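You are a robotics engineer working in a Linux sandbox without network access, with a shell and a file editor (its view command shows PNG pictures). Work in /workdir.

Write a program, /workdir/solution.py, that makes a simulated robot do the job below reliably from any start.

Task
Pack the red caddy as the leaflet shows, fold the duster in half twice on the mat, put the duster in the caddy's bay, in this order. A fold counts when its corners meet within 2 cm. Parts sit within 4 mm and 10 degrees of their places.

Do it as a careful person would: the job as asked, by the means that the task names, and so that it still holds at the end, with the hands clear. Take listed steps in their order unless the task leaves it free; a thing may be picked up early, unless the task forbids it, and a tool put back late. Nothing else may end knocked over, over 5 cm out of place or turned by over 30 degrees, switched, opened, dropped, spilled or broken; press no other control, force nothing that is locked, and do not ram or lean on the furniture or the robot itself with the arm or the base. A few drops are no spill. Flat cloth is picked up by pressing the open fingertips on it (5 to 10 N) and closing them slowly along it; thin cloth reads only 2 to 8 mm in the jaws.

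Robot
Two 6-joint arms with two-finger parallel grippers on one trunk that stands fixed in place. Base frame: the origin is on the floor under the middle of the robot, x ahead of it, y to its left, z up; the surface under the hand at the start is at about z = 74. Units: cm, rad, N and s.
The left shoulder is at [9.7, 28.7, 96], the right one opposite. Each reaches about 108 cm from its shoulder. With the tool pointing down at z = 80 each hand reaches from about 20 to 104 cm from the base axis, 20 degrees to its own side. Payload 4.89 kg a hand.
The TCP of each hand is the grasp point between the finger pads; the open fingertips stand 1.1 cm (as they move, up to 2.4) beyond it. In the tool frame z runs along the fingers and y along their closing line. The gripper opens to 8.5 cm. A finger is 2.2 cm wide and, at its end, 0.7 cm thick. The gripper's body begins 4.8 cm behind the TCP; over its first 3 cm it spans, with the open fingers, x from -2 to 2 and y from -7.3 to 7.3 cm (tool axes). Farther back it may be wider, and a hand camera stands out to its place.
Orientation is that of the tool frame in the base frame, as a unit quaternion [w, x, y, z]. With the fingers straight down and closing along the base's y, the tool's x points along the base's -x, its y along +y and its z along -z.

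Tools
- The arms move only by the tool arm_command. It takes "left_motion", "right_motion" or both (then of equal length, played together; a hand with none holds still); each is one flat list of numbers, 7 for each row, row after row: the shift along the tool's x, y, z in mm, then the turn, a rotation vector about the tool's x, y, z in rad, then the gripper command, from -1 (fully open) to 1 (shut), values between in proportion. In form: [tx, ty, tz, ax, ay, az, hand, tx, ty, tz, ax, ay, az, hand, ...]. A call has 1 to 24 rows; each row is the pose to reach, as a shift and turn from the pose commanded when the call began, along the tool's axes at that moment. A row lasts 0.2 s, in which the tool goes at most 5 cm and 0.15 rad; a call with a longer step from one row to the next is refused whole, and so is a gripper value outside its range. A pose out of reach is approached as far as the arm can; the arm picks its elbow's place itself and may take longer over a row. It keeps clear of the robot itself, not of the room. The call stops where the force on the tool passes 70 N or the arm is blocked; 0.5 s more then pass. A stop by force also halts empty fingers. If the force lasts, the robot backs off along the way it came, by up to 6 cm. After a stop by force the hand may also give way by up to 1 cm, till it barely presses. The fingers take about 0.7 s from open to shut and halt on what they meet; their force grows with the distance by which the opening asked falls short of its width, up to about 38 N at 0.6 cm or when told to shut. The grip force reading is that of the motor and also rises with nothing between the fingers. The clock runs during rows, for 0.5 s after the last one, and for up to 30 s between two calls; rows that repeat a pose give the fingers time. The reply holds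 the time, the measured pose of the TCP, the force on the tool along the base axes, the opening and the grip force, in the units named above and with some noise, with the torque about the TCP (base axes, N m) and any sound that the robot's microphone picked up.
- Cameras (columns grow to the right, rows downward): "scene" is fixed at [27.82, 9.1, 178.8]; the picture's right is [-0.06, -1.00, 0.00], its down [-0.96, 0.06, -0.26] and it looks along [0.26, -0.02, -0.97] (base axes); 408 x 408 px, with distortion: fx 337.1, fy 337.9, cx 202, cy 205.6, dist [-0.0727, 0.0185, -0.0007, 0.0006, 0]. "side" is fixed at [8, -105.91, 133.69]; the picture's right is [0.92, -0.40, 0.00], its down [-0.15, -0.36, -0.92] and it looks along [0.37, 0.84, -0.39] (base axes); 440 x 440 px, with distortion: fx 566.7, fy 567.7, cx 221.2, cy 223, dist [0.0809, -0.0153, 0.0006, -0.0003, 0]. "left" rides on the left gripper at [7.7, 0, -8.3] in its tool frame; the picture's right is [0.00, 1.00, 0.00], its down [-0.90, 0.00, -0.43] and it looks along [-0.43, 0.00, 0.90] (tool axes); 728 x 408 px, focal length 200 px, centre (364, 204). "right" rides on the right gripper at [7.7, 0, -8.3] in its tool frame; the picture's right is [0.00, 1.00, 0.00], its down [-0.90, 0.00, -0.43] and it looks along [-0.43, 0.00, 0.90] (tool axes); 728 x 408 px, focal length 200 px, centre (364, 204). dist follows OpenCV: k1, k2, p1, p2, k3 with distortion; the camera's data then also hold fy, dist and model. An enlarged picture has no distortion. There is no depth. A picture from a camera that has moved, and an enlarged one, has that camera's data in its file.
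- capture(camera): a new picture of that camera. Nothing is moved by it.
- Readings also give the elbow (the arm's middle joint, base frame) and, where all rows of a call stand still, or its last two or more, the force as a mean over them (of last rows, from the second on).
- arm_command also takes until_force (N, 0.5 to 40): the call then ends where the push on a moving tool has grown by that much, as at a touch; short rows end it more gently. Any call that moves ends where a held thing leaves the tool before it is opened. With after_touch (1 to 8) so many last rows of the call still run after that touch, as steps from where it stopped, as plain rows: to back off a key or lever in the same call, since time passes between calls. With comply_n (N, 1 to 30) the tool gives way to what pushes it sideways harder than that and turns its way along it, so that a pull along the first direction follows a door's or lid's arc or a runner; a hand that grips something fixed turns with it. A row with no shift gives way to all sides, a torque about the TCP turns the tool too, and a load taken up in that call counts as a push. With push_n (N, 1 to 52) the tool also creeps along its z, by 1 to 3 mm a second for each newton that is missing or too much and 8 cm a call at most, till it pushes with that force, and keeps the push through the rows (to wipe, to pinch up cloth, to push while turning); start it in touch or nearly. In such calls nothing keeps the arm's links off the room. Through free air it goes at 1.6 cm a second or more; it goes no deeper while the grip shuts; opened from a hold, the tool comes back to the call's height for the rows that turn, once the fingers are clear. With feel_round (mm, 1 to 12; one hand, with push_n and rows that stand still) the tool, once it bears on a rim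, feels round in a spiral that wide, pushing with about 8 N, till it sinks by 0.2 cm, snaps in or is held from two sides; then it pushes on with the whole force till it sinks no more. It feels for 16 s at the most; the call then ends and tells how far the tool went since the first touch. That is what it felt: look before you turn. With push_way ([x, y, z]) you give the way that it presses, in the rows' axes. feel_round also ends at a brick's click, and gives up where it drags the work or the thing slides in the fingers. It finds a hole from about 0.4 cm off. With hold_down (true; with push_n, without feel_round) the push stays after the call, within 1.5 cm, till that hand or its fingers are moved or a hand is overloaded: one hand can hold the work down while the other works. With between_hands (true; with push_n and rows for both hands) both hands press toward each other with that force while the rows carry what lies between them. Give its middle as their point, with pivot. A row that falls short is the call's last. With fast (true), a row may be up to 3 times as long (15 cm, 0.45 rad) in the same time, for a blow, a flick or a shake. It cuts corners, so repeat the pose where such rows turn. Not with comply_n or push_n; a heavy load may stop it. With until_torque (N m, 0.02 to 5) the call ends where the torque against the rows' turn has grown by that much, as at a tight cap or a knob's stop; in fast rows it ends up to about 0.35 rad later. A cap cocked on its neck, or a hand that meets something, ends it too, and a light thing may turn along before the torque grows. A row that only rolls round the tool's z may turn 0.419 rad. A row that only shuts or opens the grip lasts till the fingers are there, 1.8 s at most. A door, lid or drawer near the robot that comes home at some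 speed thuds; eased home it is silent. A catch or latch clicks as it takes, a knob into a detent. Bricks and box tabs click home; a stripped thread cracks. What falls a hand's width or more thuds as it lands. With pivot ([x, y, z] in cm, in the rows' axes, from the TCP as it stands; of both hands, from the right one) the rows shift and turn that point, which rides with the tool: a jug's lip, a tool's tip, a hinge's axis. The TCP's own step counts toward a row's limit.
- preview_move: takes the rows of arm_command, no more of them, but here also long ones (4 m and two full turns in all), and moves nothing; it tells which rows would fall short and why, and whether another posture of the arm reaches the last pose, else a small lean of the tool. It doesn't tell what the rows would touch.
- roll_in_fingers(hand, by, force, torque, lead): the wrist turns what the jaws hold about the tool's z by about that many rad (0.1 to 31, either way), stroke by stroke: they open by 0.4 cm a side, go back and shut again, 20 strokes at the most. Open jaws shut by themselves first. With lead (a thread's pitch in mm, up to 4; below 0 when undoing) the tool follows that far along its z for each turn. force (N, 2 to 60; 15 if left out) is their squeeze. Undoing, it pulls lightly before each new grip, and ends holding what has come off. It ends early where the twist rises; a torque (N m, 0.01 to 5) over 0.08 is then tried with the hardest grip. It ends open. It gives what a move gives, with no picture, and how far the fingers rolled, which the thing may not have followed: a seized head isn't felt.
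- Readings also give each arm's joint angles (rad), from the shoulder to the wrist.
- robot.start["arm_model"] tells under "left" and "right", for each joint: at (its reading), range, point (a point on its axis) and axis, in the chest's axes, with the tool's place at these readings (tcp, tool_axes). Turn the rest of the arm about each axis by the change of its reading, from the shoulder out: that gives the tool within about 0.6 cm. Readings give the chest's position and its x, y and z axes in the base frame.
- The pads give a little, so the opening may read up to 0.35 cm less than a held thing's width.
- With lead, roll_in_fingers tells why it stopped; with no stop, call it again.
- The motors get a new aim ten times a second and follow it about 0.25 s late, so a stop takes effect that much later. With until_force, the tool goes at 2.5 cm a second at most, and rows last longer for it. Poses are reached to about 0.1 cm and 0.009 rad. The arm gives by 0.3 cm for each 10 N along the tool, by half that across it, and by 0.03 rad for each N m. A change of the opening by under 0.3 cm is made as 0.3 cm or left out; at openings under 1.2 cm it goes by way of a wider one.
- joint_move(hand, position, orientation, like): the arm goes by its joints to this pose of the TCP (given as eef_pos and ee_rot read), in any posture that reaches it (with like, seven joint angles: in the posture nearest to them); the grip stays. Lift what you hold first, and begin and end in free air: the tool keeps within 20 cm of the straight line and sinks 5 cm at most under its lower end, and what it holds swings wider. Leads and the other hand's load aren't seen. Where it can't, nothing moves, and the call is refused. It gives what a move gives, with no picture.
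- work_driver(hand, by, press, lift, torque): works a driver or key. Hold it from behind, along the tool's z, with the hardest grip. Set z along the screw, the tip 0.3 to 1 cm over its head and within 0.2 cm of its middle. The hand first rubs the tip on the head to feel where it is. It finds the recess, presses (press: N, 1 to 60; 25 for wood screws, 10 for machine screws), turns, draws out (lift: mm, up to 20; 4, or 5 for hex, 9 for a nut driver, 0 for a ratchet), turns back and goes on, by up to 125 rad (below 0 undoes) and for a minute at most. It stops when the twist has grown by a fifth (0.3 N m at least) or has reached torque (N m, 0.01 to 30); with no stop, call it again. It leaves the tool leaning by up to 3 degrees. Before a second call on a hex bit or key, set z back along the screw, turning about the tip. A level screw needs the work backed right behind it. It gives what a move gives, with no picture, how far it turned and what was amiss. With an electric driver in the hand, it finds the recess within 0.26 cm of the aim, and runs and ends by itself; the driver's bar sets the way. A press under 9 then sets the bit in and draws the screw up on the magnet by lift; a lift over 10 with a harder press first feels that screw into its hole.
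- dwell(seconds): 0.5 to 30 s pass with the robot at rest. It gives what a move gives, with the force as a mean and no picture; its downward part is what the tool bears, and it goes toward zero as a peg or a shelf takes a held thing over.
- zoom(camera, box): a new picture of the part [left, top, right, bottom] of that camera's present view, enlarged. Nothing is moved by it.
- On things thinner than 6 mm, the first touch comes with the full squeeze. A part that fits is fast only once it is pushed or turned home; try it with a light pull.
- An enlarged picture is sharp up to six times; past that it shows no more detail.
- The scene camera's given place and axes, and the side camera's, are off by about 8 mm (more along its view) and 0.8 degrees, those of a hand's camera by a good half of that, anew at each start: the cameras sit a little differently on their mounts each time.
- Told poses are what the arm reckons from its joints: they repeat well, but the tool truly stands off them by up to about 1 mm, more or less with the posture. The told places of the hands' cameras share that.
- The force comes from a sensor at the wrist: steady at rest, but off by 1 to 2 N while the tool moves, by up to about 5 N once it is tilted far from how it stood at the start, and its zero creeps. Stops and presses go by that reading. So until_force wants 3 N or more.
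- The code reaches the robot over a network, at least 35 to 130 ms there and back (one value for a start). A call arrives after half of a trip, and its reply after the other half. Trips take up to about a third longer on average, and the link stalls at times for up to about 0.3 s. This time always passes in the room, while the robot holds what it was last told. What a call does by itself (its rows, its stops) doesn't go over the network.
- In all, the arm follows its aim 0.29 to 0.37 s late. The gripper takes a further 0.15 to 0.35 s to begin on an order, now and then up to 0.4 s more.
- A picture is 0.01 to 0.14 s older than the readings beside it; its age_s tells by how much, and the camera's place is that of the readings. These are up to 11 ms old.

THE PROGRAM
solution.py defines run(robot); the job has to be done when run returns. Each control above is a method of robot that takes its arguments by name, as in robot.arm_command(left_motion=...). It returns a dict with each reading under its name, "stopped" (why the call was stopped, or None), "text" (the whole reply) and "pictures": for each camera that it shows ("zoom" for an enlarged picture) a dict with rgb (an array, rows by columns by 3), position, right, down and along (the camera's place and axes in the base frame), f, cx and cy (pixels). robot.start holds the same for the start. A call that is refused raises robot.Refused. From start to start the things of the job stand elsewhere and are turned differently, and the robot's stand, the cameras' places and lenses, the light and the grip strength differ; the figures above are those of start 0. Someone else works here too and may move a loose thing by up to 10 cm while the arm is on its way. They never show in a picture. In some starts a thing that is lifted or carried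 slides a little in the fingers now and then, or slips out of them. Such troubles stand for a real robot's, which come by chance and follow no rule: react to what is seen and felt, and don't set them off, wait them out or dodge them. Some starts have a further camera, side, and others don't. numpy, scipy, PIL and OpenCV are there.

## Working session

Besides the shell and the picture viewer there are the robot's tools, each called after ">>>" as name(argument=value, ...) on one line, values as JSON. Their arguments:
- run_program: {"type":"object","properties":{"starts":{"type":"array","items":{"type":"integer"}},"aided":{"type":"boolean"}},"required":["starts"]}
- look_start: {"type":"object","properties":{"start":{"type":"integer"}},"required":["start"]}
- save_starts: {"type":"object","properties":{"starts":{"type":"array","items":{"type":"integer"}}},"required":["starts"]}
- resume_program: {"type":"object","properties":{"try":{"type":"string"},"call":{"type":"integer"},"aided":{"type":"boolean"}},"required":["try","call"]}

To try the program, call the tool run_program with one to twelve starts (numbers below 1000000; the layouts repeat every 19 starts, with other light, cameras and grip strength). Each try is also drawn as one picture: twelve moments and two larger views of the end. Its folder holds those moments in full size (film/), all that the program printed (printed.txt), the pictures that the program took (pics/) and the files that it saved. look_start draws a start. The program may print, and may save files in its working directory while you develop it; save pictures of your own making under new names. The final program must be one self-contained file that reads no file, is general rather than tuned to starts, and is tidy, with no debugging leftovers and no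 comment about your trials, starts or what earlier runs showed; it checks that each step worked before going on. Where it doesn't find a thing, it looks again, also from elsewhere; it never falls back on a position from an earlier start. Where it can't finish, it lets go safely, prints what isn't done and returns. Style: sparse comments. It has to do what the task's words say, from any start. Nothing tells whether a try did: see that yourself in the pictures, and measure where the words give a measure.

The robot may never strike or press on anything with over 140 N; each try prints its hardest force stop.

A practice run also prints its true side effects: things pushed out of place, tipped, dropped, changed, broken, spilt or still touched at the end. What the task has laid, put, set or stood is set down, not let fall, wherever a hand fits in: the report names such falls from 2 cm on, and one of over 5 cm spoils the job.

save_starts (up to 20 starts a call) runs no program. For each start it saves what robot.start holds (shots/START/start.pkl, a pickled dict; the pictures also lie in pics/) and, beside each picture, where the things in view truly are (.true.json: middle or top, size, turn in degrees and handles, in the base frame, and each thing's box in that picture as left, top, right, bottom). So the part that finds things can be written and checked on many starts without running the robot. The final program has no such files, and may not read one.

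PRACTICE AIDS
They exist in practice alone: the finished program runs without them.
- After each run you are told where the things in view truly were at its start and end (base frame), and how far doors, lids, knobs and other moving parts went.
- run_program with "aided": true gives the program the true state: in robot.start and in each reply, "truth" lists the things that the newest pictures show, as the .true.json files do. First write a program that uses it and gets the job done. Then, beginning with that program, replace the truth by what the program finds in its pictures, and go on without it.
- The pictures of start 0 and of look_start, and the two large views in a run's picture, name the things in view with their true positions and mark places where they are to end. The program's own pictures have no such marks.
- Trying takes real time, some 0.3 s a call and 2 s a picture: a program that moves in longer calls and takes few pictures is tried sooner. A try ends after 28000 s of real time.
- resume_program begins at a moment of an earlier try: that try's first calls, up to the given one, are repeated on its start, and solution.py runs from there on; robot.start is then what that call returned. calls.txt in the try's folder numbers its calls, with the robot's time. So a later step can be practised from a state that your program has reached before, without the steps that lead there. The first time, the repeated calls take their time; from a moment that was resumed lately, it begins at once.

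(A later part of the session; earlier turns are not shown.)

View /workdir/w/a.png

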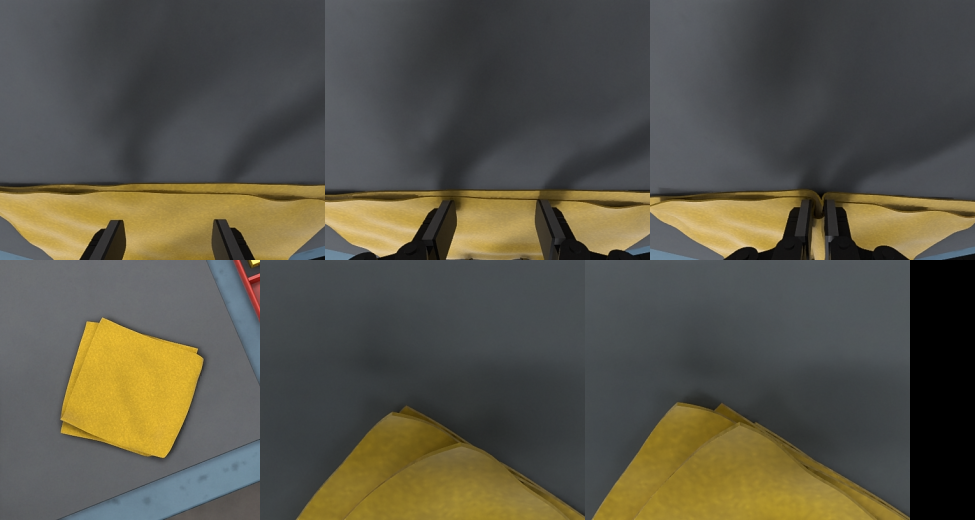

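```bash
cd /workdir; wc -l src/*.py; cat src/cloth.py
```

```text
   250 src/cloth.py
   331 src/cloth_old.py
    58 src/dbg.py
    16 src/e1.py
    37 src/e10.py
    47 src/e11.py
    26 src/e12.py
    35 src/e13.py
    26 src/e14.py
    19 src/e15.py
    21 src/e16.py
    49 src/e17.py
    63 src/e18.py
    25 src/e19.py
    25 src/e2.py
    23 src/e20.py
    22 src/e21.py
    56 src/e22.py
    40 src/e23.py
    32 src/e24.py
    72 src/e25.py
    26 src/e26.py
    30 src/e27.py
    64 src/e28.py
    52 src/e29.py
    21 src/e3.py
     9 src/e30.py
    15 src/e31.py
    48 src/e32.py
    38 src/e33.py
    12 src/e34.py
    10 src/e35.py
    14 src/e4.py
    19 src/e5.py
    25 src/e6.py
    15 src/e7.py
    62 src/e8.py
    51 src/e9.py
   106 src/edges.py
    29 src/exp1.py
    27 src/exp10.py
    29 src/exp11.py
    48 src/exp12.py
    17 src/exp13.py
    83 src/exp14.py
    51 src/exp2.py
    24 src/exp3.py
    38 src/exp4.py
    42 src/exp5.py
    27 src/exp6.py
    30 src/exp7.py
    61 src/exp8.py
    53 src/exp9.py
   100 src/explib.py
    32 src/explib2.py
    33 src/explib3.py
    20 src/explib4.py
    38 src/explib5.py
   241 src/fold.py
    69 src/job.py
    84 src/mat.py
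   233 src/motion.py
   103 src/outline.py
   381 src/pack.py
    14 src/pack0.py
   171 src/things.py
   153 src/things_old.py
   117 src/view.py
  4238 total


# Ways to pinch a tip: turn of the closing line from the tip's bisector, opening, and how far inside.
ALONG, ACROSS, WIDE, BROAD = (0.0, 3.2, 1.1), (np.pi / 2, 3.4, 1.1), (0.0, 5.5, 2.2), (np.pi / 2, 5.5, 2.8)
ON_TOP = (0.0, 6.0, 4.2), (np.pi / 2, 6.0, 4.2)
AT_TIP, AT_HEAP = (ALONG, ACROSS, WIDE, BROAD), (WIDE, BROAD, *ON_TOP)
EMPTY = 0.125


class ClothHands:
    """Pinching, sliding and laying cloth."""

    def __init__(self, job):
        self.job, self.rig = job, job.rig
        self.arms = self.rig.left, self.rig.right
        nearer = np.clip(local(job.mat, (55, job.mat[1])), (-1.8, -3.3), (1.8, 3.3))
        self.site = np.r_[place(job.mat, nearer), job.mat[2]]

    def park(self, arms=None):
        legs = {}
        for arm in arms or self.arms:
            spot = np.array([min(self.site[0] - 8, 58), self.site[1] + arm.side * 40, 99])
            level = tool_down(arm.radial(spot) - np.clip(arm.roll(arm.pos, arm.rot), -1.6, 1.6))
            high = arm.within_reach(at(arm.pos, max(arm.pos[2], 90)), arm.rot)
            legs[arm] = [dict(pos=high), dict(pos=high + (spot - high) * [0.2, 0.6, 0.6]), dict(pos=spot, rot=level)]
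        self.rig.together({arm: leg for arm, leg in legs.items() if norm(leg[-1]['pos'] - arm.pos) > 1} or legs)

    def level(self, point):
        if outside(local(self.job.caddy, point), CADDY_SIZE) < 0:
            return TABLE + BAY_FLOOR
        return CLOTH_LEVEL if outside(local(self.job.mat, point), MAT_SIZE) < 0.8 else TABLE

    def is_free(self, point, room):
        """Whether fingers that need this much room keep off the caddy's walls and parts."""
        point = local(self.job.caddy, point)
        return outside(point, CADDY_SIZE) > room or outside(point - BAY_PLACE, BAY_SIZE) < -room

    @staticmethod
    def tip(arm):
        return arm.pos + arm.rot[:, 2] * tip_length(0)

    @staticmethod
    def holding(arms):
        return all(arm.opening > EMPTY for arm in arms)

    def aim(self, arm, point, closing, width, away=None, swing=0.0, lean=0.0):
        """Pose that sets both open fingertips round the point; camera and wrist go toward `away` if the wrist allows."""
        def cost(rot):
            roll = arm.roll(at(point, 77), rot)
            toward = 0 if away is None else rot[:2, 0] @ unit(away)
            return 10 * max(0, abs(roll) - 2.7, abs(roll - swing) - 2.6) + 0.2 * abs(roll) - toward

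        upright = min((tool_down(closing + side * np.pi / 2) for side in (1, -1)), key=cost)
        axis = upright[:, 1] * (np.sign(np.cross(UP, at(away, 0)) @ upright[:, 1]) if lean else 1)
        for more in sorted(np.arange(-0.6, 0.61, 0.05), key=abs):
            rot = turn(axis * (lean + more)) @ upright
            pos = at(point, self.level(point) + 1.1 * abs(rot[2, 0])) - rot[:, 2] * tip_length(width)
            if min(arm.slack(pos + height * UP, rot) for height in (0, 3)) > 0.7:
                return dict(pos=pos, rot=rot, width=width)
        return None

    def hover(self, aims, high):
        self.rig.together({arm: [dict(pos=at(arm.pos, max(arm.pos[2], aim['pos'][2] + 3))),
                                 {**aim, 'pos': arm.within_reach(aim['pos'] + high * UP, aim['rot'], 0.7)}] for arm, aim in aims.items()})

    def touch(self, aims, high=8.0):
        self.hover(aims, high)
        self.rig.together({arm: [dict(pos=aim['pos'] + 1.5 * UP, step=3)] for arm, aim in aims.items()})
        self.land(aims)

    def land(self, aims):
        for (arm, aim), force in product(aims.items(), (3, 6)):
            if force == 3 or arm.pos[2] - aim['pos'][2] > 0.6:
                arm.move(aim['pos'] - 0.7 * UP, step=0.3, until_force=force)

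    def draw(self, shifts, lift=4.0):
        """Presses by the downward part of each shift, slides by the rest and lifts."""
        self.rig.together({arm: [dict(pos=arm.pos + shift * UP), dict(pos=arm.pos + shift, step=0.55), dict(count=2),
                                 dict(pos=arm.pos + at(shift, lift), step=1.5)] for arm, shift in shifts.items()})

    def gather(self, arms, press=0.3, count=6, shift=(0, 0)):
        """Presses the open fingertips down and shuts them along the cloth."""
        legs = {}
        for arm in arms:
            pressed = arm.pos - press * UP
            shut = pressed - arm.rot[:, 2] * (tip_length(0) - tip_length(arm.width)) + at(shift, 0)
            legs[arm] = [dict(pos=pressed), dict(pos=shut, width=0, count=count)]
        self.rig.together(legs)

    def release(self, arms, width=3.0):
        self.rig.together({arm: [dict(width=width), dict(pos=arm.pos - 4 * arm.rot[:, 2], step=1.5),
                                 dict(pos=arm.within_reach(arm.pos - 4 * arm.rot[:, 2] + 4 * UP, arm.rot))] for arm in arms})

    def pinch(self, arm, spot, ways, away=None, swing=0.0):
        for angle, width, inset in ways:
            point = spot.point + inset * flat(spot.inward)
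            aim = self.aim(arm, point, spot.inward + angle, width, away, swing)
            if aim is None or not self.is_free(point, width / 2 + 1.3):
                continue
            self.touch({arm: aim}, 3.5 if norm(self.tip(arm)[:2] - point) < 4 else 9)
            self.gather([arm], count=2)
            arm.move(arm.pos + 2.5 * UP, step=1.3)
            log(f'   pinch {arm.name} {angle:.1f} {width} {inset} w {arm.opening} {self.job.rel(arm)}')  #DBG
            if self.holding([arm]):
                return True
        return False

    def pinch_two(self, spots):
        """Pinches two spots, one with each hand; gives the hands' axes at the pinch, or None."""
        def cost(arms):
            apart = sum(arm.side * spot.point for arm, spot in zip(arms, spots))
            facing = bearing(apart) - np.pi / 2
            poses = {arm: (at(spot.point, 77), tool_down(facing - arm.side * np.pi / 2)) for arm, spot in zip(arms, spots)}
            return (abs(wrap(facing - self.site[2] / 2)) + 0.2 * max(0, 4 - self.rig.clearance(*(poses[arm] for arm in self.arms)))
                    + 0.2 * sum(max(0, 1 - arm.slack(*pose)) for arm, pose in poses.items()))

        first, second = min((self.arms, self.arms[::-1]), key=cost)
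        apart = first.side * (spots[0].point - spots[1].point)
        swing = wrap(self.site[2] - bearing(apart) + np.pi / 2)
        if not self.pinch(first, spots[0], AT_TIP, first.side * apart, swing):
            return None
        upright, lean = {first: first.rot}, np.clip((26 - norm(apart)) / 20, 0, 0.75)
        if lean > 0.05:
            first.move(**first.leaning(self.tip(first), turn(np.cross(UP, at(first.side * unit(apart), 0)) * lean) @ first.rot))
        if not self.pinch(second, spots[1], AT_TIP, second.side * apart, swing):
            first.move(first.pos - 1.8 * UP, step=1)
            return self.release([first])
        upright[second] = second.rot
        return {arm: turn(UP * (bearing(rot[:, 1]) - np.pi / 2)) @ tool_down(0) for arm, rot in upright.items()}

    def lay_by_two(self, spots, centre):
        """Hangs the cloth taut between both hands, shakes it out and draws it onto the mat; gives the place of the held edge."""
        upright = self.pinch_two(spots)
        if not upright:
            return None
        left, right = (self.tip(arm)[:2] for arm in self.arms)
        middle, gap, facing = (left + right) / 2, max(norm(left - right), 21), bearing(left - right) - np.pi / 2
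        way = -1 if (centre - middle) @ flat(facing) > 0 else 1
        swing, top = wrap(self.site[2] - facing), DUSTER_SIDE + 2

        def stage(xy, height, gap, share=1.0, **pace):
            side = heading(facing + swing * share + np.pi / 2) * gap / 2
            return {arm: dict(**arm.leaning(at(xy, CLOTH_LEVEL + height) + arm.side * side, turn(UP * swing * share) @ upright[arm]), **pace)
                    for arm in self.arms}

        def go(stages, **options):
            return self.rig.together({arm: [s[arm] for s in stages] for arm in self.arms}, **options)

        def along(distance):
            return place(self.site, [way * distance, np.interp(distance, (-12, 4), (3, 0))])

        lifted, start = middle + 0.7 * (centre - middle), along(-17)
        stages = [stage(lifted, share * top, gap, 0, step=3) for share in (0.7, 1)]
        stages += [stage(lifted + (start - lifted) * t, top, gap, t) for t in np.linspace(0, 1, 2 + int(abs(swing) / 0.3))[1:]]
        go(stages + stages[-1:] * 2)
        go([stage(start, top, 33.5, step=0.4)], until_force=3)
        gap = norm(self.tip(self.arms[0]) - self.tip(self.arms[1])) - 0.8
        log(f'   taut {gap:.1f} way {way} {[a.opening for a in self.arms]}')  #DBG
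        diagonal = gap > 29
        go([stage(start, top, gap)])
        if self.holding(self.arms):
            go([stage(along(s - 16), top + 2, gap, step=14) for s in (-3, -3, 7, 7, -3, -3, 7, 7, 0, 0, 0, 0, 0)], fast=True)
        if not self.holding(self.arms):
            log('   LOST')  #DBG
            empty, other = sorted(self.arms, key=lambda arm: arm.opening)
            self.park([empty])
            return self.draw_out(other, self.tip(other)) if self.holding([other]) else None
        landing = ((-12, 17, 3), (4, 5, 3), (9, 2.5, 2), (8.5, 0.7, 1)) if diagonal else ((-17, top - 2.5, 2.5), (-7, top - 7, 2.5), (8, 8, 3), (14.5, 2.5, 2), (14.5, 0.7, 1))
        go([stage(along(distance), height, gap, step=step) for distance, height, step in landing])
        self.release(self.arms)
        return along(landing[-1][0])

    def arm_for(self, point):
        return max(self.arms, key=lambda arm: min(2, arm.slack(at(point, 78), tool_down(0))) + 0.02 * arm.side * (local(self.site, point)[1] + 10))

    def lay_by_one(self, spot, ways, centre):
        arm = self.arm_for(spot.point)
        return self.draw_out(arm, centre) if self.pinch(arm, spot, ways) else None

    def draw_out(self, arm, centre):
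        """Hangs the cloth from one hand and draws it out across the mat; gives the place of the held end."""
        start, end = place(self.site, [10 * arm.side, 22]), place(self.site, [-9 * arm.side, -13])
        way, rot = unit(end - start), tool_down(bearing(arm.rot[:, 1]) - np.pi / 2)
        swing = np.clip(arm.roll(at(start, 110), rot), -2.2, 2.2) - arm.roll(at(start, 110), rot)
        arm.follow(dict(**arm.leaning(at(centre, 100), rot), step=3), *(
            dict(**arm.leaning(at(xy, CLOTH_LEVEL + height), turn(-UP * swing) @ rot), step=step, count=count) for xy, height, step, count in
            ((start, 39, 4, 1), (start, 39, 4, 3), (start + 7 * way, 32, 2.5, 1), (end - 8 * way, 7, 3, 1), (end + way, 3, 2, 1), (end, 0.8, 1, 1))))
        self.release([arm])
        return end

    def lay_doubled(self, way, swing=0.0, centre=None, drop=11.3):
        """Lifts the ridge that both hands hold until its two halves hang, and draws them out flat behind it."""
        self.rig.together({arm: [dict(count=2)] for arm in self.arms})
        log('   ridge', [a.opening for a in self.arms])  #DBG
        if not self.holding(self.arms):
            self.release(self.arms)
            return False
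        tips, rots = {arm: self.tip(arm)[:2] for arm in self.arms}, {arm: arm.rot for arm in self.arms}
        middle, over = sum(tips.values()) / 2, np.cross(UP, at(way, 0))

        def go(*stages):
            legs = {arm: [] for arm in self.arms}
            for (xy, height, share, tilt, step), arm in product(stages, self.arms):
                spin = turn(UP * swing * share)
                tip = at(xy, CLOTH_LEVEL + height) + spin @ at(tips[arm] - middle, 0)
                legs[arm].append(dict(**arm.leaning(tip, turn(over * tilt) @ spin @ rots[arm], 1.0), step=step))
            self.rig.together(legs)

        end = (self.site[:2] if centre is None else centre) + (drop / 2 - 1) * way
        start = end - 22 * way
        go((middle, drop + 5, 0, 0, 1.5), *((middle + (start - middle) * t, drop + 5, t, 0, 2.5) for t in (0.5, 1, 1, 1)))
        self.job.show('   hang')  #DBG
        go(*((end - back * way, height, 1, tilt, 1.2) for back, height, tilt in
             ((22, drop + 1, 0), (12, drop - 2, 0.25), (6, drop / 2 + 0.4, 0.45), (0, 1.6, 0.7))))
        held = self.holding(self.arms)
        self.job.show(f'   laid {[a.opening for a in self.arms]}')  #DBG
        self.release(self.arms, 2.4)
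        return held

    def iron(self, strokes):
        """Comes down on tips from outside, which uncurls them, and draws the fingertips to their goals; strokes holds a Spot, a goal and a press for each arm."""
        aims, outs = {}, {arm: -flat(stroke[0].inward) for arm, stroke in strokes.items()}
        for arm, (spot, goal, _) in strokes.items():
            farther = max((spot.point, goal), key=lambda point: norm(point - arm.shoulder[:2]))
            aim = self.aim(arm, farther, spot.inward, 0.0, outs[arm])
            if aim and self.is_free(goal, 1.8):
                aims[arm] = {**aim, 'pos': aim['pos'] + at(spot.point - farther, 0)}
        if len(aims) == 2 and self.rig.clearance(*((aims[arm]['pos'], aims[arm]['rot']) for arm in self.arms)) < 3:
            for arm in self.arms:
                self.park()
                self.iron({arm: strokes[arm]})
        elif aims:
            above = {arm: aim['pos'] + at(2 * outs[arm], 0) for arm, aim in aims.items()}
            self.hover({arm: {**aim, 'pos': above[arm]} for arm, aim in aims.items()}, 5)
            self.rig.together({arm: [dict(pos=above[arm] + 2.5 * UP, step=2), dict(pos=aim['pos'] + 0.6 * UP, step=0.8)] for arm, aim in aims.items()})
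            self.land(aims)
            self.draw({arm: at(strokes[arm][1] - strokes[arm][0].point, -strokes[arm][2]) for arm in aims})

    def slide(self, strokes, width=0.0):
        """Presses fingertips on the top layer and slides it; strokes holds a point and a shift for each arm."""
        aims = {}
        for arm, (point, shift) in strokes.items():
            farther = max((point, point + shift), key=lambda p: norm(p - arm.shoulder[:2]))
            options = (self.aim(arm, farther, bearing(arm.rot[:, 1]) + angle, width, arm.rot[:2, 0]) for angle in (0, 0.6, -0.6, 1.2, -1.2))
            aim = next(filter(None, options), None)
            if aim:
                aims[arm] = {**aim, 'pos': aim['pos'] + at(point - farther, 0)}
        if aims:
            self.touch(aims, 4)
            self.draw({arm: at(strokes[arm][1], -0.12) for arm in aims})
```

```bash
cd /workdir; cat src/fold.py; cat src/e33.py; cat w/p.py
```

```text
class Duster:
    """Spreads the duster, folds it twice and puts it away."""

    def __init__(self, job):
        self.job, self.rig, self.hands = job, job.rig, ClothHands(job)
        self.site, self.arms = self.hands.site, self.hands.arms
        self.cameras = {self.rig.left: job.left_camera, self.rig.right: job.hand_camera}
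        self.rig.soft_work, self.held = True, None
        self.first_way = flat(0.75 * np.pi)
        self.second_way = leftward(self.first_way)

    def silhouette(self, view):
        blobs = cv2.findContours(yellow(view.rgb), cv2.RETR_EXTERNAL, cv2.CHAIN_APPROX_NONE)[0]
        outlines = [Outline(view.on_level(blob[:, 0], CLOTH_LEVEL + 0.2)[:, :2]) for blob in blobs
                    if cv2.contourArea(blob) > 150 and in_picture(view, blob[:, 0], 1).all()]
        return max((outline for outline in outlines if 70 < outline.area < 950 and norm(outline.centre - self.site[:2]) < 62),
                   key=lambda outline: outline.area, default=None)

    def look(self, near=None):
        self.hands.park()
        scene = self.job.scene
        outline = self.silhouette(scene.close_up(block(self.site if near is None else near, (24, 24), TABLE, TABLE)))
        for view in () if outline else self.job.sightings():
            rough = self.silhouette(view)
            if rough:
                self.hands.park()
                return self.silhouette(scene.close_up(block(rough.centre, (24, 24), TABLE, TABLE))) or rough
        if not outline:
            raise Failed('the duster was not found')
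        return outline

    def unevenness(self, outline):
        """How far the outline is from that of the duster lying flat, in cm."""
        q = outline.quadrangle(self.site[2])
        sides = np.linalg.norm(q - np.roll(q, 1, 0), axis=1)
        border = np.concatenate([np.linspace(a, b, 12, endpoint=False) for a, b in zip(q, np.roll(q, 1, 0))])
        gaps = np.linalg.norm(border[:, None] - outline.points, axis=2).min(1)
        log(f'   sides {sides.round(1)} gaps {gaps[::12].round(1)} {gaps.max():.1f} skew {norm(q[0] - q[2]) - norm(q[1] - q[3]):.1f}')  #DBG
        return max(0.7 * (DUSTER_SIDE - sides.min()), gaps.max(), 0.45 * abs(norm(q[0] - q[2]) - norm(q[1] - q[3])))

    def iron(self, outline, unroll):
        """Draws the corners out square. A tip tucked under is rolled out by shifting the whole duster away from it."""
        middle, ahead, _ = outline.frame(self.site[2])
        q, outs = outline.quadrangle(self.site[2]), [flat(bearing(ahead) + np.pi / 4 + k * np.pi / 2) for k in range(4)]
        tips = [outline.leaves(corner - 5 * out, out) for corner, out in zip(q, outs)]
        gaps = [(corner - tip) @ out for corner, tip, out in zip(q, tips, outs)]

        def stroke(pair, plan):
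            self.hands.iron({arm: (Spot(tips[k] - inset * outs[k], bearing(-outs[k])), tips[k] + (run - inset) * outs[k], press)
                             for arm, k in zip(self.arms, (pair, pair + 2)) for inset, run, press in [plan(k)]})

        worst = int(np.argmax(gaps))
        if unroll and gaps[worst] > 0.6:
            shift = 2 * gaps[worst] + 0.5
            log('   unroll', worst, gaps[worst])  #DBG
            return stroke(worst % 2, lambda k: (gaps[k] + 0.65, -shift, 0.0) if k == worst else (2.5, shift + 0.4, 0.1))
        for pair in sorted((0, 1), key=lambda k: -norm(q[k] - q[k + 2])):
            stroke(pair, lambda k: (1.3, 1.3 + max(0, DUSTER_SIDE / np.sqrt(2) - (tips[k] - middle) @ outs[k]), 0.0))

    def best_edge(self, outline):
        """The two cleanest corners that lie an edge apart."""
        def flaw(k):
            was_held = self.held is not None and (outline.point(k) - outline.centre) @ unit(self.held - outline.centre) > 4
            return (abs(outline.corner(k)[0] - np.pi / 2) * 4 + 2 * was_held
                    + max(0, 14 - min(outline.straight(k, 1), outline.straight(k, -1))) / 5)

        flaws = {k: flaw(k) for k in outline.tips()}
        pairs = [(flaws[a] + flaws[b] + abs(norm(outline.point(a) - outline.point(b)) - DUSTER_SIDE) / 2, a, b)
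                 for a, b in product(flaws, flaws) if a < b and norm(outline.point(a) - outline.point(b)) > 18]
        return [outline.spot(k) for k in min(pairs)[1:]] if pairs else None

    def next_step(self, outline):
        """Names the step that leads on from a heap by way of a kite and a triangle to a square."""
        first, second = (outline.point(k) for k in outline.ends())
        apex = outline.point(outline.apex())
        if outside(local(self.job.mat, outline.centre), MAT_SIZE) > -4 or outside(local(self.job.caddy, outline.points), CADDY_SIZE).min() < -1.5:
            return 'fetch'
        if outline.area > 470 and self.best_edge(outline):
            return 'edge'
        if norm(first - second) < 32:
            return 'tip'
        wide = abs((apex - first) @ leftward(unit(second - first))) > 15
        return 'triangle' if wide and min(norm(apex - first), norm(apex - second)) > 21.5 else 'kite'

    def open_further(self, outline, step):
        """Does such a step; gives the place where the held part was laid."""
        hands, ends = self.hands, sorted(outline.ends(), key=lambda k: outline.corner(k)[0])
        if step == 'edge':
            return hands.lay_by_two(self.best_edge(outline), outline.centre)
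        if step == 'triangle':
            return self.open_triangle(outline.spot(outline.apex(), 6), outline.point(ends[0]))
        if step == 'kite':
            return hands.lay_by_two([outline.spot(k) for k in ends], outline.centre)
        if step == 'tip':
            end = ends[0] if self.held is None else max(ends, key=lambda k: norm(outline.point(k) - self.held))
            return hands.lay_by_one(outline.spot(end), AT_TIP, outline.centre)
        spots = [Spot(point, bearing(outline.centre - point)) for point in outline.points[::4]]
        spots = [spot for spot in spots if hands.is_free(spot.point + 2.5 * flat(spot.inward), 4.6)]
        if not spots:
            raise Failed('the duster lies where it cannot be taken')
        wanted = self.site[:2] if step == 'fetch' else outline.point(outline.apex())
        spot = min(spots, key=lambda spot: norm(spot.point - wanted))
        return hands.lay_by_one(spot, AT_HEAP if step == 'fetch' else (*ON_TOP, *AT_TIP), outline.centre)

    def open_triangle(self, apex, end):
        """Slides the upper of the two corners at the apex out beyond the lower one, and takes it with one end."""
        out = -flat(apex.inward)
        self.hands.slide({self.hands.arm_for(apex.point): (apex.point - 5 * out, 5.5 * out)})
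        outline = self.look()
        corner = int((outline.points @ out).argmax())
        self.job.show(f'   slid {(outline.point(corner) - apex.point) @ out:.1f}')  #DBG
        end = min(outline.ends(), key=lambda k: norm(outline.point(k) - end))
        return self.hands.lay_by_two([outline.spot(corner), outline.spot(end)], outline.centre)

    def spread_out(self, near=None):
        """Gives the outline once the duster lies flat on the mat."""
        steps, ironed = [], 0
        for _ in range(60):
            outline = self.look(near)
            self.job.show(f'round {len(steps)} area {outline.area:.0f}')  #DBG
            on_mat = outside(local(self.job.mat, outline.centre), MAT_SIZE) < -8
            uneven = self.unevenness(outline) if outline.area > 640 and on_mat else np.inf
            if uneven < 0.45 + 0.07 * ironed + 0.01 * len(steps):
                return outline
            if ironed < 5 and uneven < 3.0 - 0.4 * ironed:
                log('  iron', round(uneven, 2))  #DBG
                self.iron(outline, ironed % 2)
                ironed += 1
                continue
            step = self.next_step(outline)
            if steps[-(4 if step == 'edge' else 2):] == [step] * (4 if step == 'edge' else 2):
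                step = 'flank'
            log('  ' + step)  #DBG
            steps, ironed = steps + [step], 0
            self.held = self.open_further(outline, step)
            near = outline.centre if self.held is None else None
        raise Failed('the duster could not be spread out')

    def fold_once(self, outline, short=1.1):
        """Lifts the duster by the middles of two edges and lays it down doubled."""
        hands, (middle, ahead, across) = self.hands, outline.frame(self.site[2])
        middle = middle + short / 2 * ahead
        swing = wrap(bearing(self.first_way) - np.pi / 2 - bearing(across))
        aims = {arm: hands.aim(arm, outline.leaves(middle, arm.side * across) - arm.side * 1.4 * across,
                               bearing(across) + np.pi / 2, 5.6, arm.side * across, swing) for arm in self.arms}
        if not all(aims.values()):
            return False
        hands.touch(aims)
        hands.gather(self.arms)
        return hands.lay_doubled(self.first_way, swing, self.site[:2] + 2 * self.first_way)

    def hem_seen(self, hem, way):
        """The outermost edge near this point, as the right hand's camera sees it."""
        view = self.job.hand_camera.close_up(block(hem, (4, 4), CLOTH_LEVEL, CLOTH_LEVEL))
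        self.job.keep('hem', view)  #DBG
        steps = np.arange(-3, 3, 0.05)
        points = hem + np.linspace(-3, 3, 9)[:, None, None] * leftward(way) + steps[:, None] * way
        seen = sample(yellow(view.rgb), view.project(np.insert(points, 2, CLOTH_LEVEL, axis=-1)))
        return hem + way * np.percentile(steps[seen.argmax(1)], 70)

    def fold_again(self, outline, push=2.5, redraw=2.2):
        """The same across the strip. Fingers gather only the layer they touch, so the upper hem is pushed back meanwhile."""
        hands, (left, right) = self.hands, self.arms
        middle, way, onward = outline.frame(bearing(self.first_way))
        hem, crease = outline.leaves(middle, -way), outline.leaves(middle, way)

        def aim(arm, edge, inset, lean=0.0, width=5.6):
            return hands.aim(arm, edge - arm.side * way * inset, bearing(onward), width, arm.side * way, lean=lean)

        at_crease = aim(left, crease, 1.6, 0.35)
        if not (at_crease and aim(right, hem, 0, 0.4) and aim(right, hem, 0)):
            return False
        edge = hem
        for _ in range(3):
            hands.touch({right: aim(right, edge, 1.5)}, 8 if edge is hem else 2)
            hands.draw({right: at(push * way, -0.1)}, 2.5)
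            hands.hover({left: at_crease, right: aim(right, edge, 1, 0.4)}, 3)
            edge, before = self.hem_seen(edge, way), edge
            self.job.show(f'  pushed {(edge - before) @ way:.2f}')  #DBG
            if (edge - before) @ way < 0.75:
                break
            push = min(push, (edge - before) @ way + 1.2)
        hands.touch({left: at_crease, right: aim(right, edge, 1.65, 0.4)}, 3)
        hands.gather(self.arms, press=0.25)
        self.job.show(f'  gathered {[a.opening for a in self.arms]}')  #DBG
        if redraw:
            inner = aim(right, edge, 2.6, width=2.2)
            right.follow(dict(pos=right.pos + 0.5 * UP), dict(width=2.2), dict(count=1), {**inner, 'pos': inner['pos'] + 0.9 * UP, 'step': 0.8})
            hands.land({right: inner})
            grip = right.pos + at((0.9 - redraw) * way, 0.3)
            hands.draw({right: at(-redraw * way, 0)}, 0.6)
            right.follow(dict(pos=grip + 0.3 * UP), dict(pos=grip))
            right.move(width=0)
            self.job.show(f'  regripped {[a.opening for a in self.arms]}')  #DBG
        return hands.lay_doubled(onward)

    def put_in_bay(self, outline, high=4.2):
        """Draws the folded duster by its second crease over the rim, low enough for it to stay flat."""
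        hands, arm, caddy = self.hands, self.rig.right, self.job.caddy
        middle, way, _ = outline.frame(bearing(self.second_way))
        bay, inward = place(caddy, BAY_PLACE), flat(caddy[2] - np.pi / 2)
        swing = wrap(bearing(inward) - bearing(way))
        aim = hands.aim(arm, outline.leaves(middle, way) - 2.3 * way, bearing(way), 6.0, swing=swing)
        if aim is None:
            return False
        aim['rot'] = turn(np.cross(UP, at(way, 0)) * 0.06) @ aim['rot']
        hands.touch({arm: aim})
        hands.gather([arm], count=7, shift=-2.6 * way)
        log('   carry', arm.opening)  #DBG
        if not hands.holding([arm]):
            hands.release([arm])
            return False
        start, rot = hands.tip(arm)[:2], arm.rot
        knots = np.array([start, start + 6 * way, bay - 14 * inward, bay - 6 * inward])

        def leg(xy, height, share=1.0):
            return dict(**arm.leaning(at(xy, CLOTH_LEVEL + height), turn(UP * swing * share) @ rot), step=1.5)

        curve = [leg([(1 - t) ** 3, 3 * t * (1 - t) ** 2, 3 * t * t * (1 - t), t ** 3] @ knots, min(high, 1.5 + 5 * t), t)
                 for t in np.linspace(0, 1, 9)[1:]]
        landing = [leg(bay + along * inward, height) for along, height in ((0, high), (3, high - 1), (4.5, 1.5), (3, 0.6))]
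        arm.follow(leg(start + way, 1.5, 0), *curve, *landing)
        hands.release([arm])
        return True

    def peek(self, corners):
        """Close pictures of corners from outside, where the layers' edges show; corners holds a Spot for each arm."""
        legs = {}
        for arm, corner in corners.items():
            level = self.hands.level(corner.point)
            rots = [tool_down(corner.inward + aside) for aside in (0, 0.3, -0.3, 0.6, -0.6)]
            poses = [(arm.within_reach(at(corner.point, level + 6), rot, 1.0), rot) for rot in rots]
            pos, rot = next((pose for pose in poses if abs(arm.roll(*pose)) < 2.75), poses[-1])
            high = level + (6 if norm(arm.pos - pos) < 9 and norm(rotvec(arm.rot.T @ rot)) < 0.8 else 14)
            legs[arm] = [dict(pos=arm.within_reach(at(arm.pos, max(arm.pos[2], high)), arm.rot, 0.7)),
                         dict(pos=arm.within_reach(at(pos, high), rot, 1.0), rot=rot, width=FULL_OPEN), dict(pos=pos), dict(count=1)]
        self.rig.together(legs)
        return [self.cameras[arm].close_up(block(corner.point + 1.5 * flat(corner.inward), (4.5, 4.5), CLOTH_LEVEL, CLOTH_LEVEL + 0.5))
                for arm, corner in corners.items()]

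def sweep(hands,arms,way,press=0.25,count=12,lag=2):
    plans={}
    for arm in arms:
        p=arm.pos-press*UP; w0=arm.width; ws=np.r_[np.linspace(w0,0,count+1),[0]*lag]; late=np.r_[[w0]*lag,ws[:-lag]] if lag else ws
        plans[arm]=[(p-arm.rot[:,2]*(tip_length(l)-tip_length(w0))+at(way*(w0-l)/2,0),arm.rot,w) for w,l in zip(ws,late)]
    hands.rig.play(plans)
def second(job,d,o,push=2.4,slant=0.9,at_b=2.8,lean=0.4,inset=1.65,press=0.25,lag=2,width=5.6,shift=0.0,tilt=0.0,pw=0.0,asym=1.0):
    hands,(left,right)=d.hands,d.arms
    middle,way,onward=o.frame(bearing(d.first_way)); middle=middle+shift*onward
    hem,crease=o.leaves(middle,-way),o.leaves(middle,way)
    def aim(arm,edge,inset,lean=0.0,w=width): return hands.aim(arm,edge-arm.side*way*inset,bearing(onward),w,arm.side*way,lean=lean)
    def pic(): job.keep('c',job.hand_camera.close_up(block(hem,(7,7),74,76)))
    at_crease=aim(left,crease,1.6,0.35)
    if push:
        hands.touch({right:aim(right,hem-at_b*onward,1.4,0,pw)})
        hands.draw({right:at(push*way+slant*onward,-0.1)},2.5)
    hands.hover({left:at_crease,right:aim(right,hem,1,lean)},3 if push else 8); hands.hover({left:at_crease,right:aim(right,hem,1,lean)},3); pic()
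    edge=d.hem_seen(hem,way); job.show(f'  pushed {(edge-hem)@way:.2f}')
    hands.touch({left:at_crease,right:aim(right,edge,inset,lean)},3); pic(); log('z',[round(hands.tip(a)[2]-74.5,2) for a in d.arms])
    sweep(hands,d.arms,asym*onward,press,lag=lag); job.show(f'  gathered {[a.opening for a in d.arms]}'); pic()
    return hands.lay_doubled(onward,0,d.site[:2]+5*onward)
def run(robot):
    job=from_truth(robot); job.hand_camera.fix=np.array(FIX); d=Duster(job); job.side=Camera(job.rig,'side'); hands=d.hands; hands.park(); L,R=d.arms; way,on=d.first_way,d.second_way
    job.scene.fix=calibrate_on_mat([job.scene.close_up(place(job.mat,block((0,0),(22,24),74,76))).picture],job.mat)
    def look(tag,keep=1):
        o=d.look(); keep and job.keep('c',job.scene.close_up(block(o.centre,(12,12),74,75))); job.show(f'{tag} {o.area:.0f}'); return o
    names=NAMES
    if not names:
        o=d.look(); l=local(np.r_[o.centre,d.site[2]],job.corners()); names={i:('T' if l[i,0]>0 else 'B')+('b' if l[i,1]>0 else 'a') for i in range(4)}; log(names)
        job.frame=(d.site[:2],-on,-way,names); d.fold_once(o,SHORT)
    job.frame=(d.site[:2],-on,-way,names); ix={n:i for i,n in names.items()}
    o=look('FOLD1',0); log(P); second(job,d,o,**P); o=look('FOLD2')
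    spot=Spot(o.quadrangle(bearing(way))[2],bearing(on+way)); job.keep('c',d.peek({L:spot})[0])
    c=job.corners(); out=-flat(spot.inward); rest=c[[ix[n] for n in ('Ta','Ba','Bb')],:2]
    err=(rest.max(0)+rest.min(0))/2-c[ix['Tb'],:2]; err=err+out*max(0.3,0.3-err@out)
    if norm(err)<5:
        hands.slide({L:(c[ix['Tb'],:2]-0.9*out,err)}); job.show(f' nudged by {err.round(1)}'); job.keep('c',d.peek({L:spot})[0])
FIX=[-0.006, 0.013, -0.0, 0.408, 0.086, 0.407]; NAMES=None; SHORT=1.3; P=dict(push=0,asym=0.0,shift=-0.2)
```

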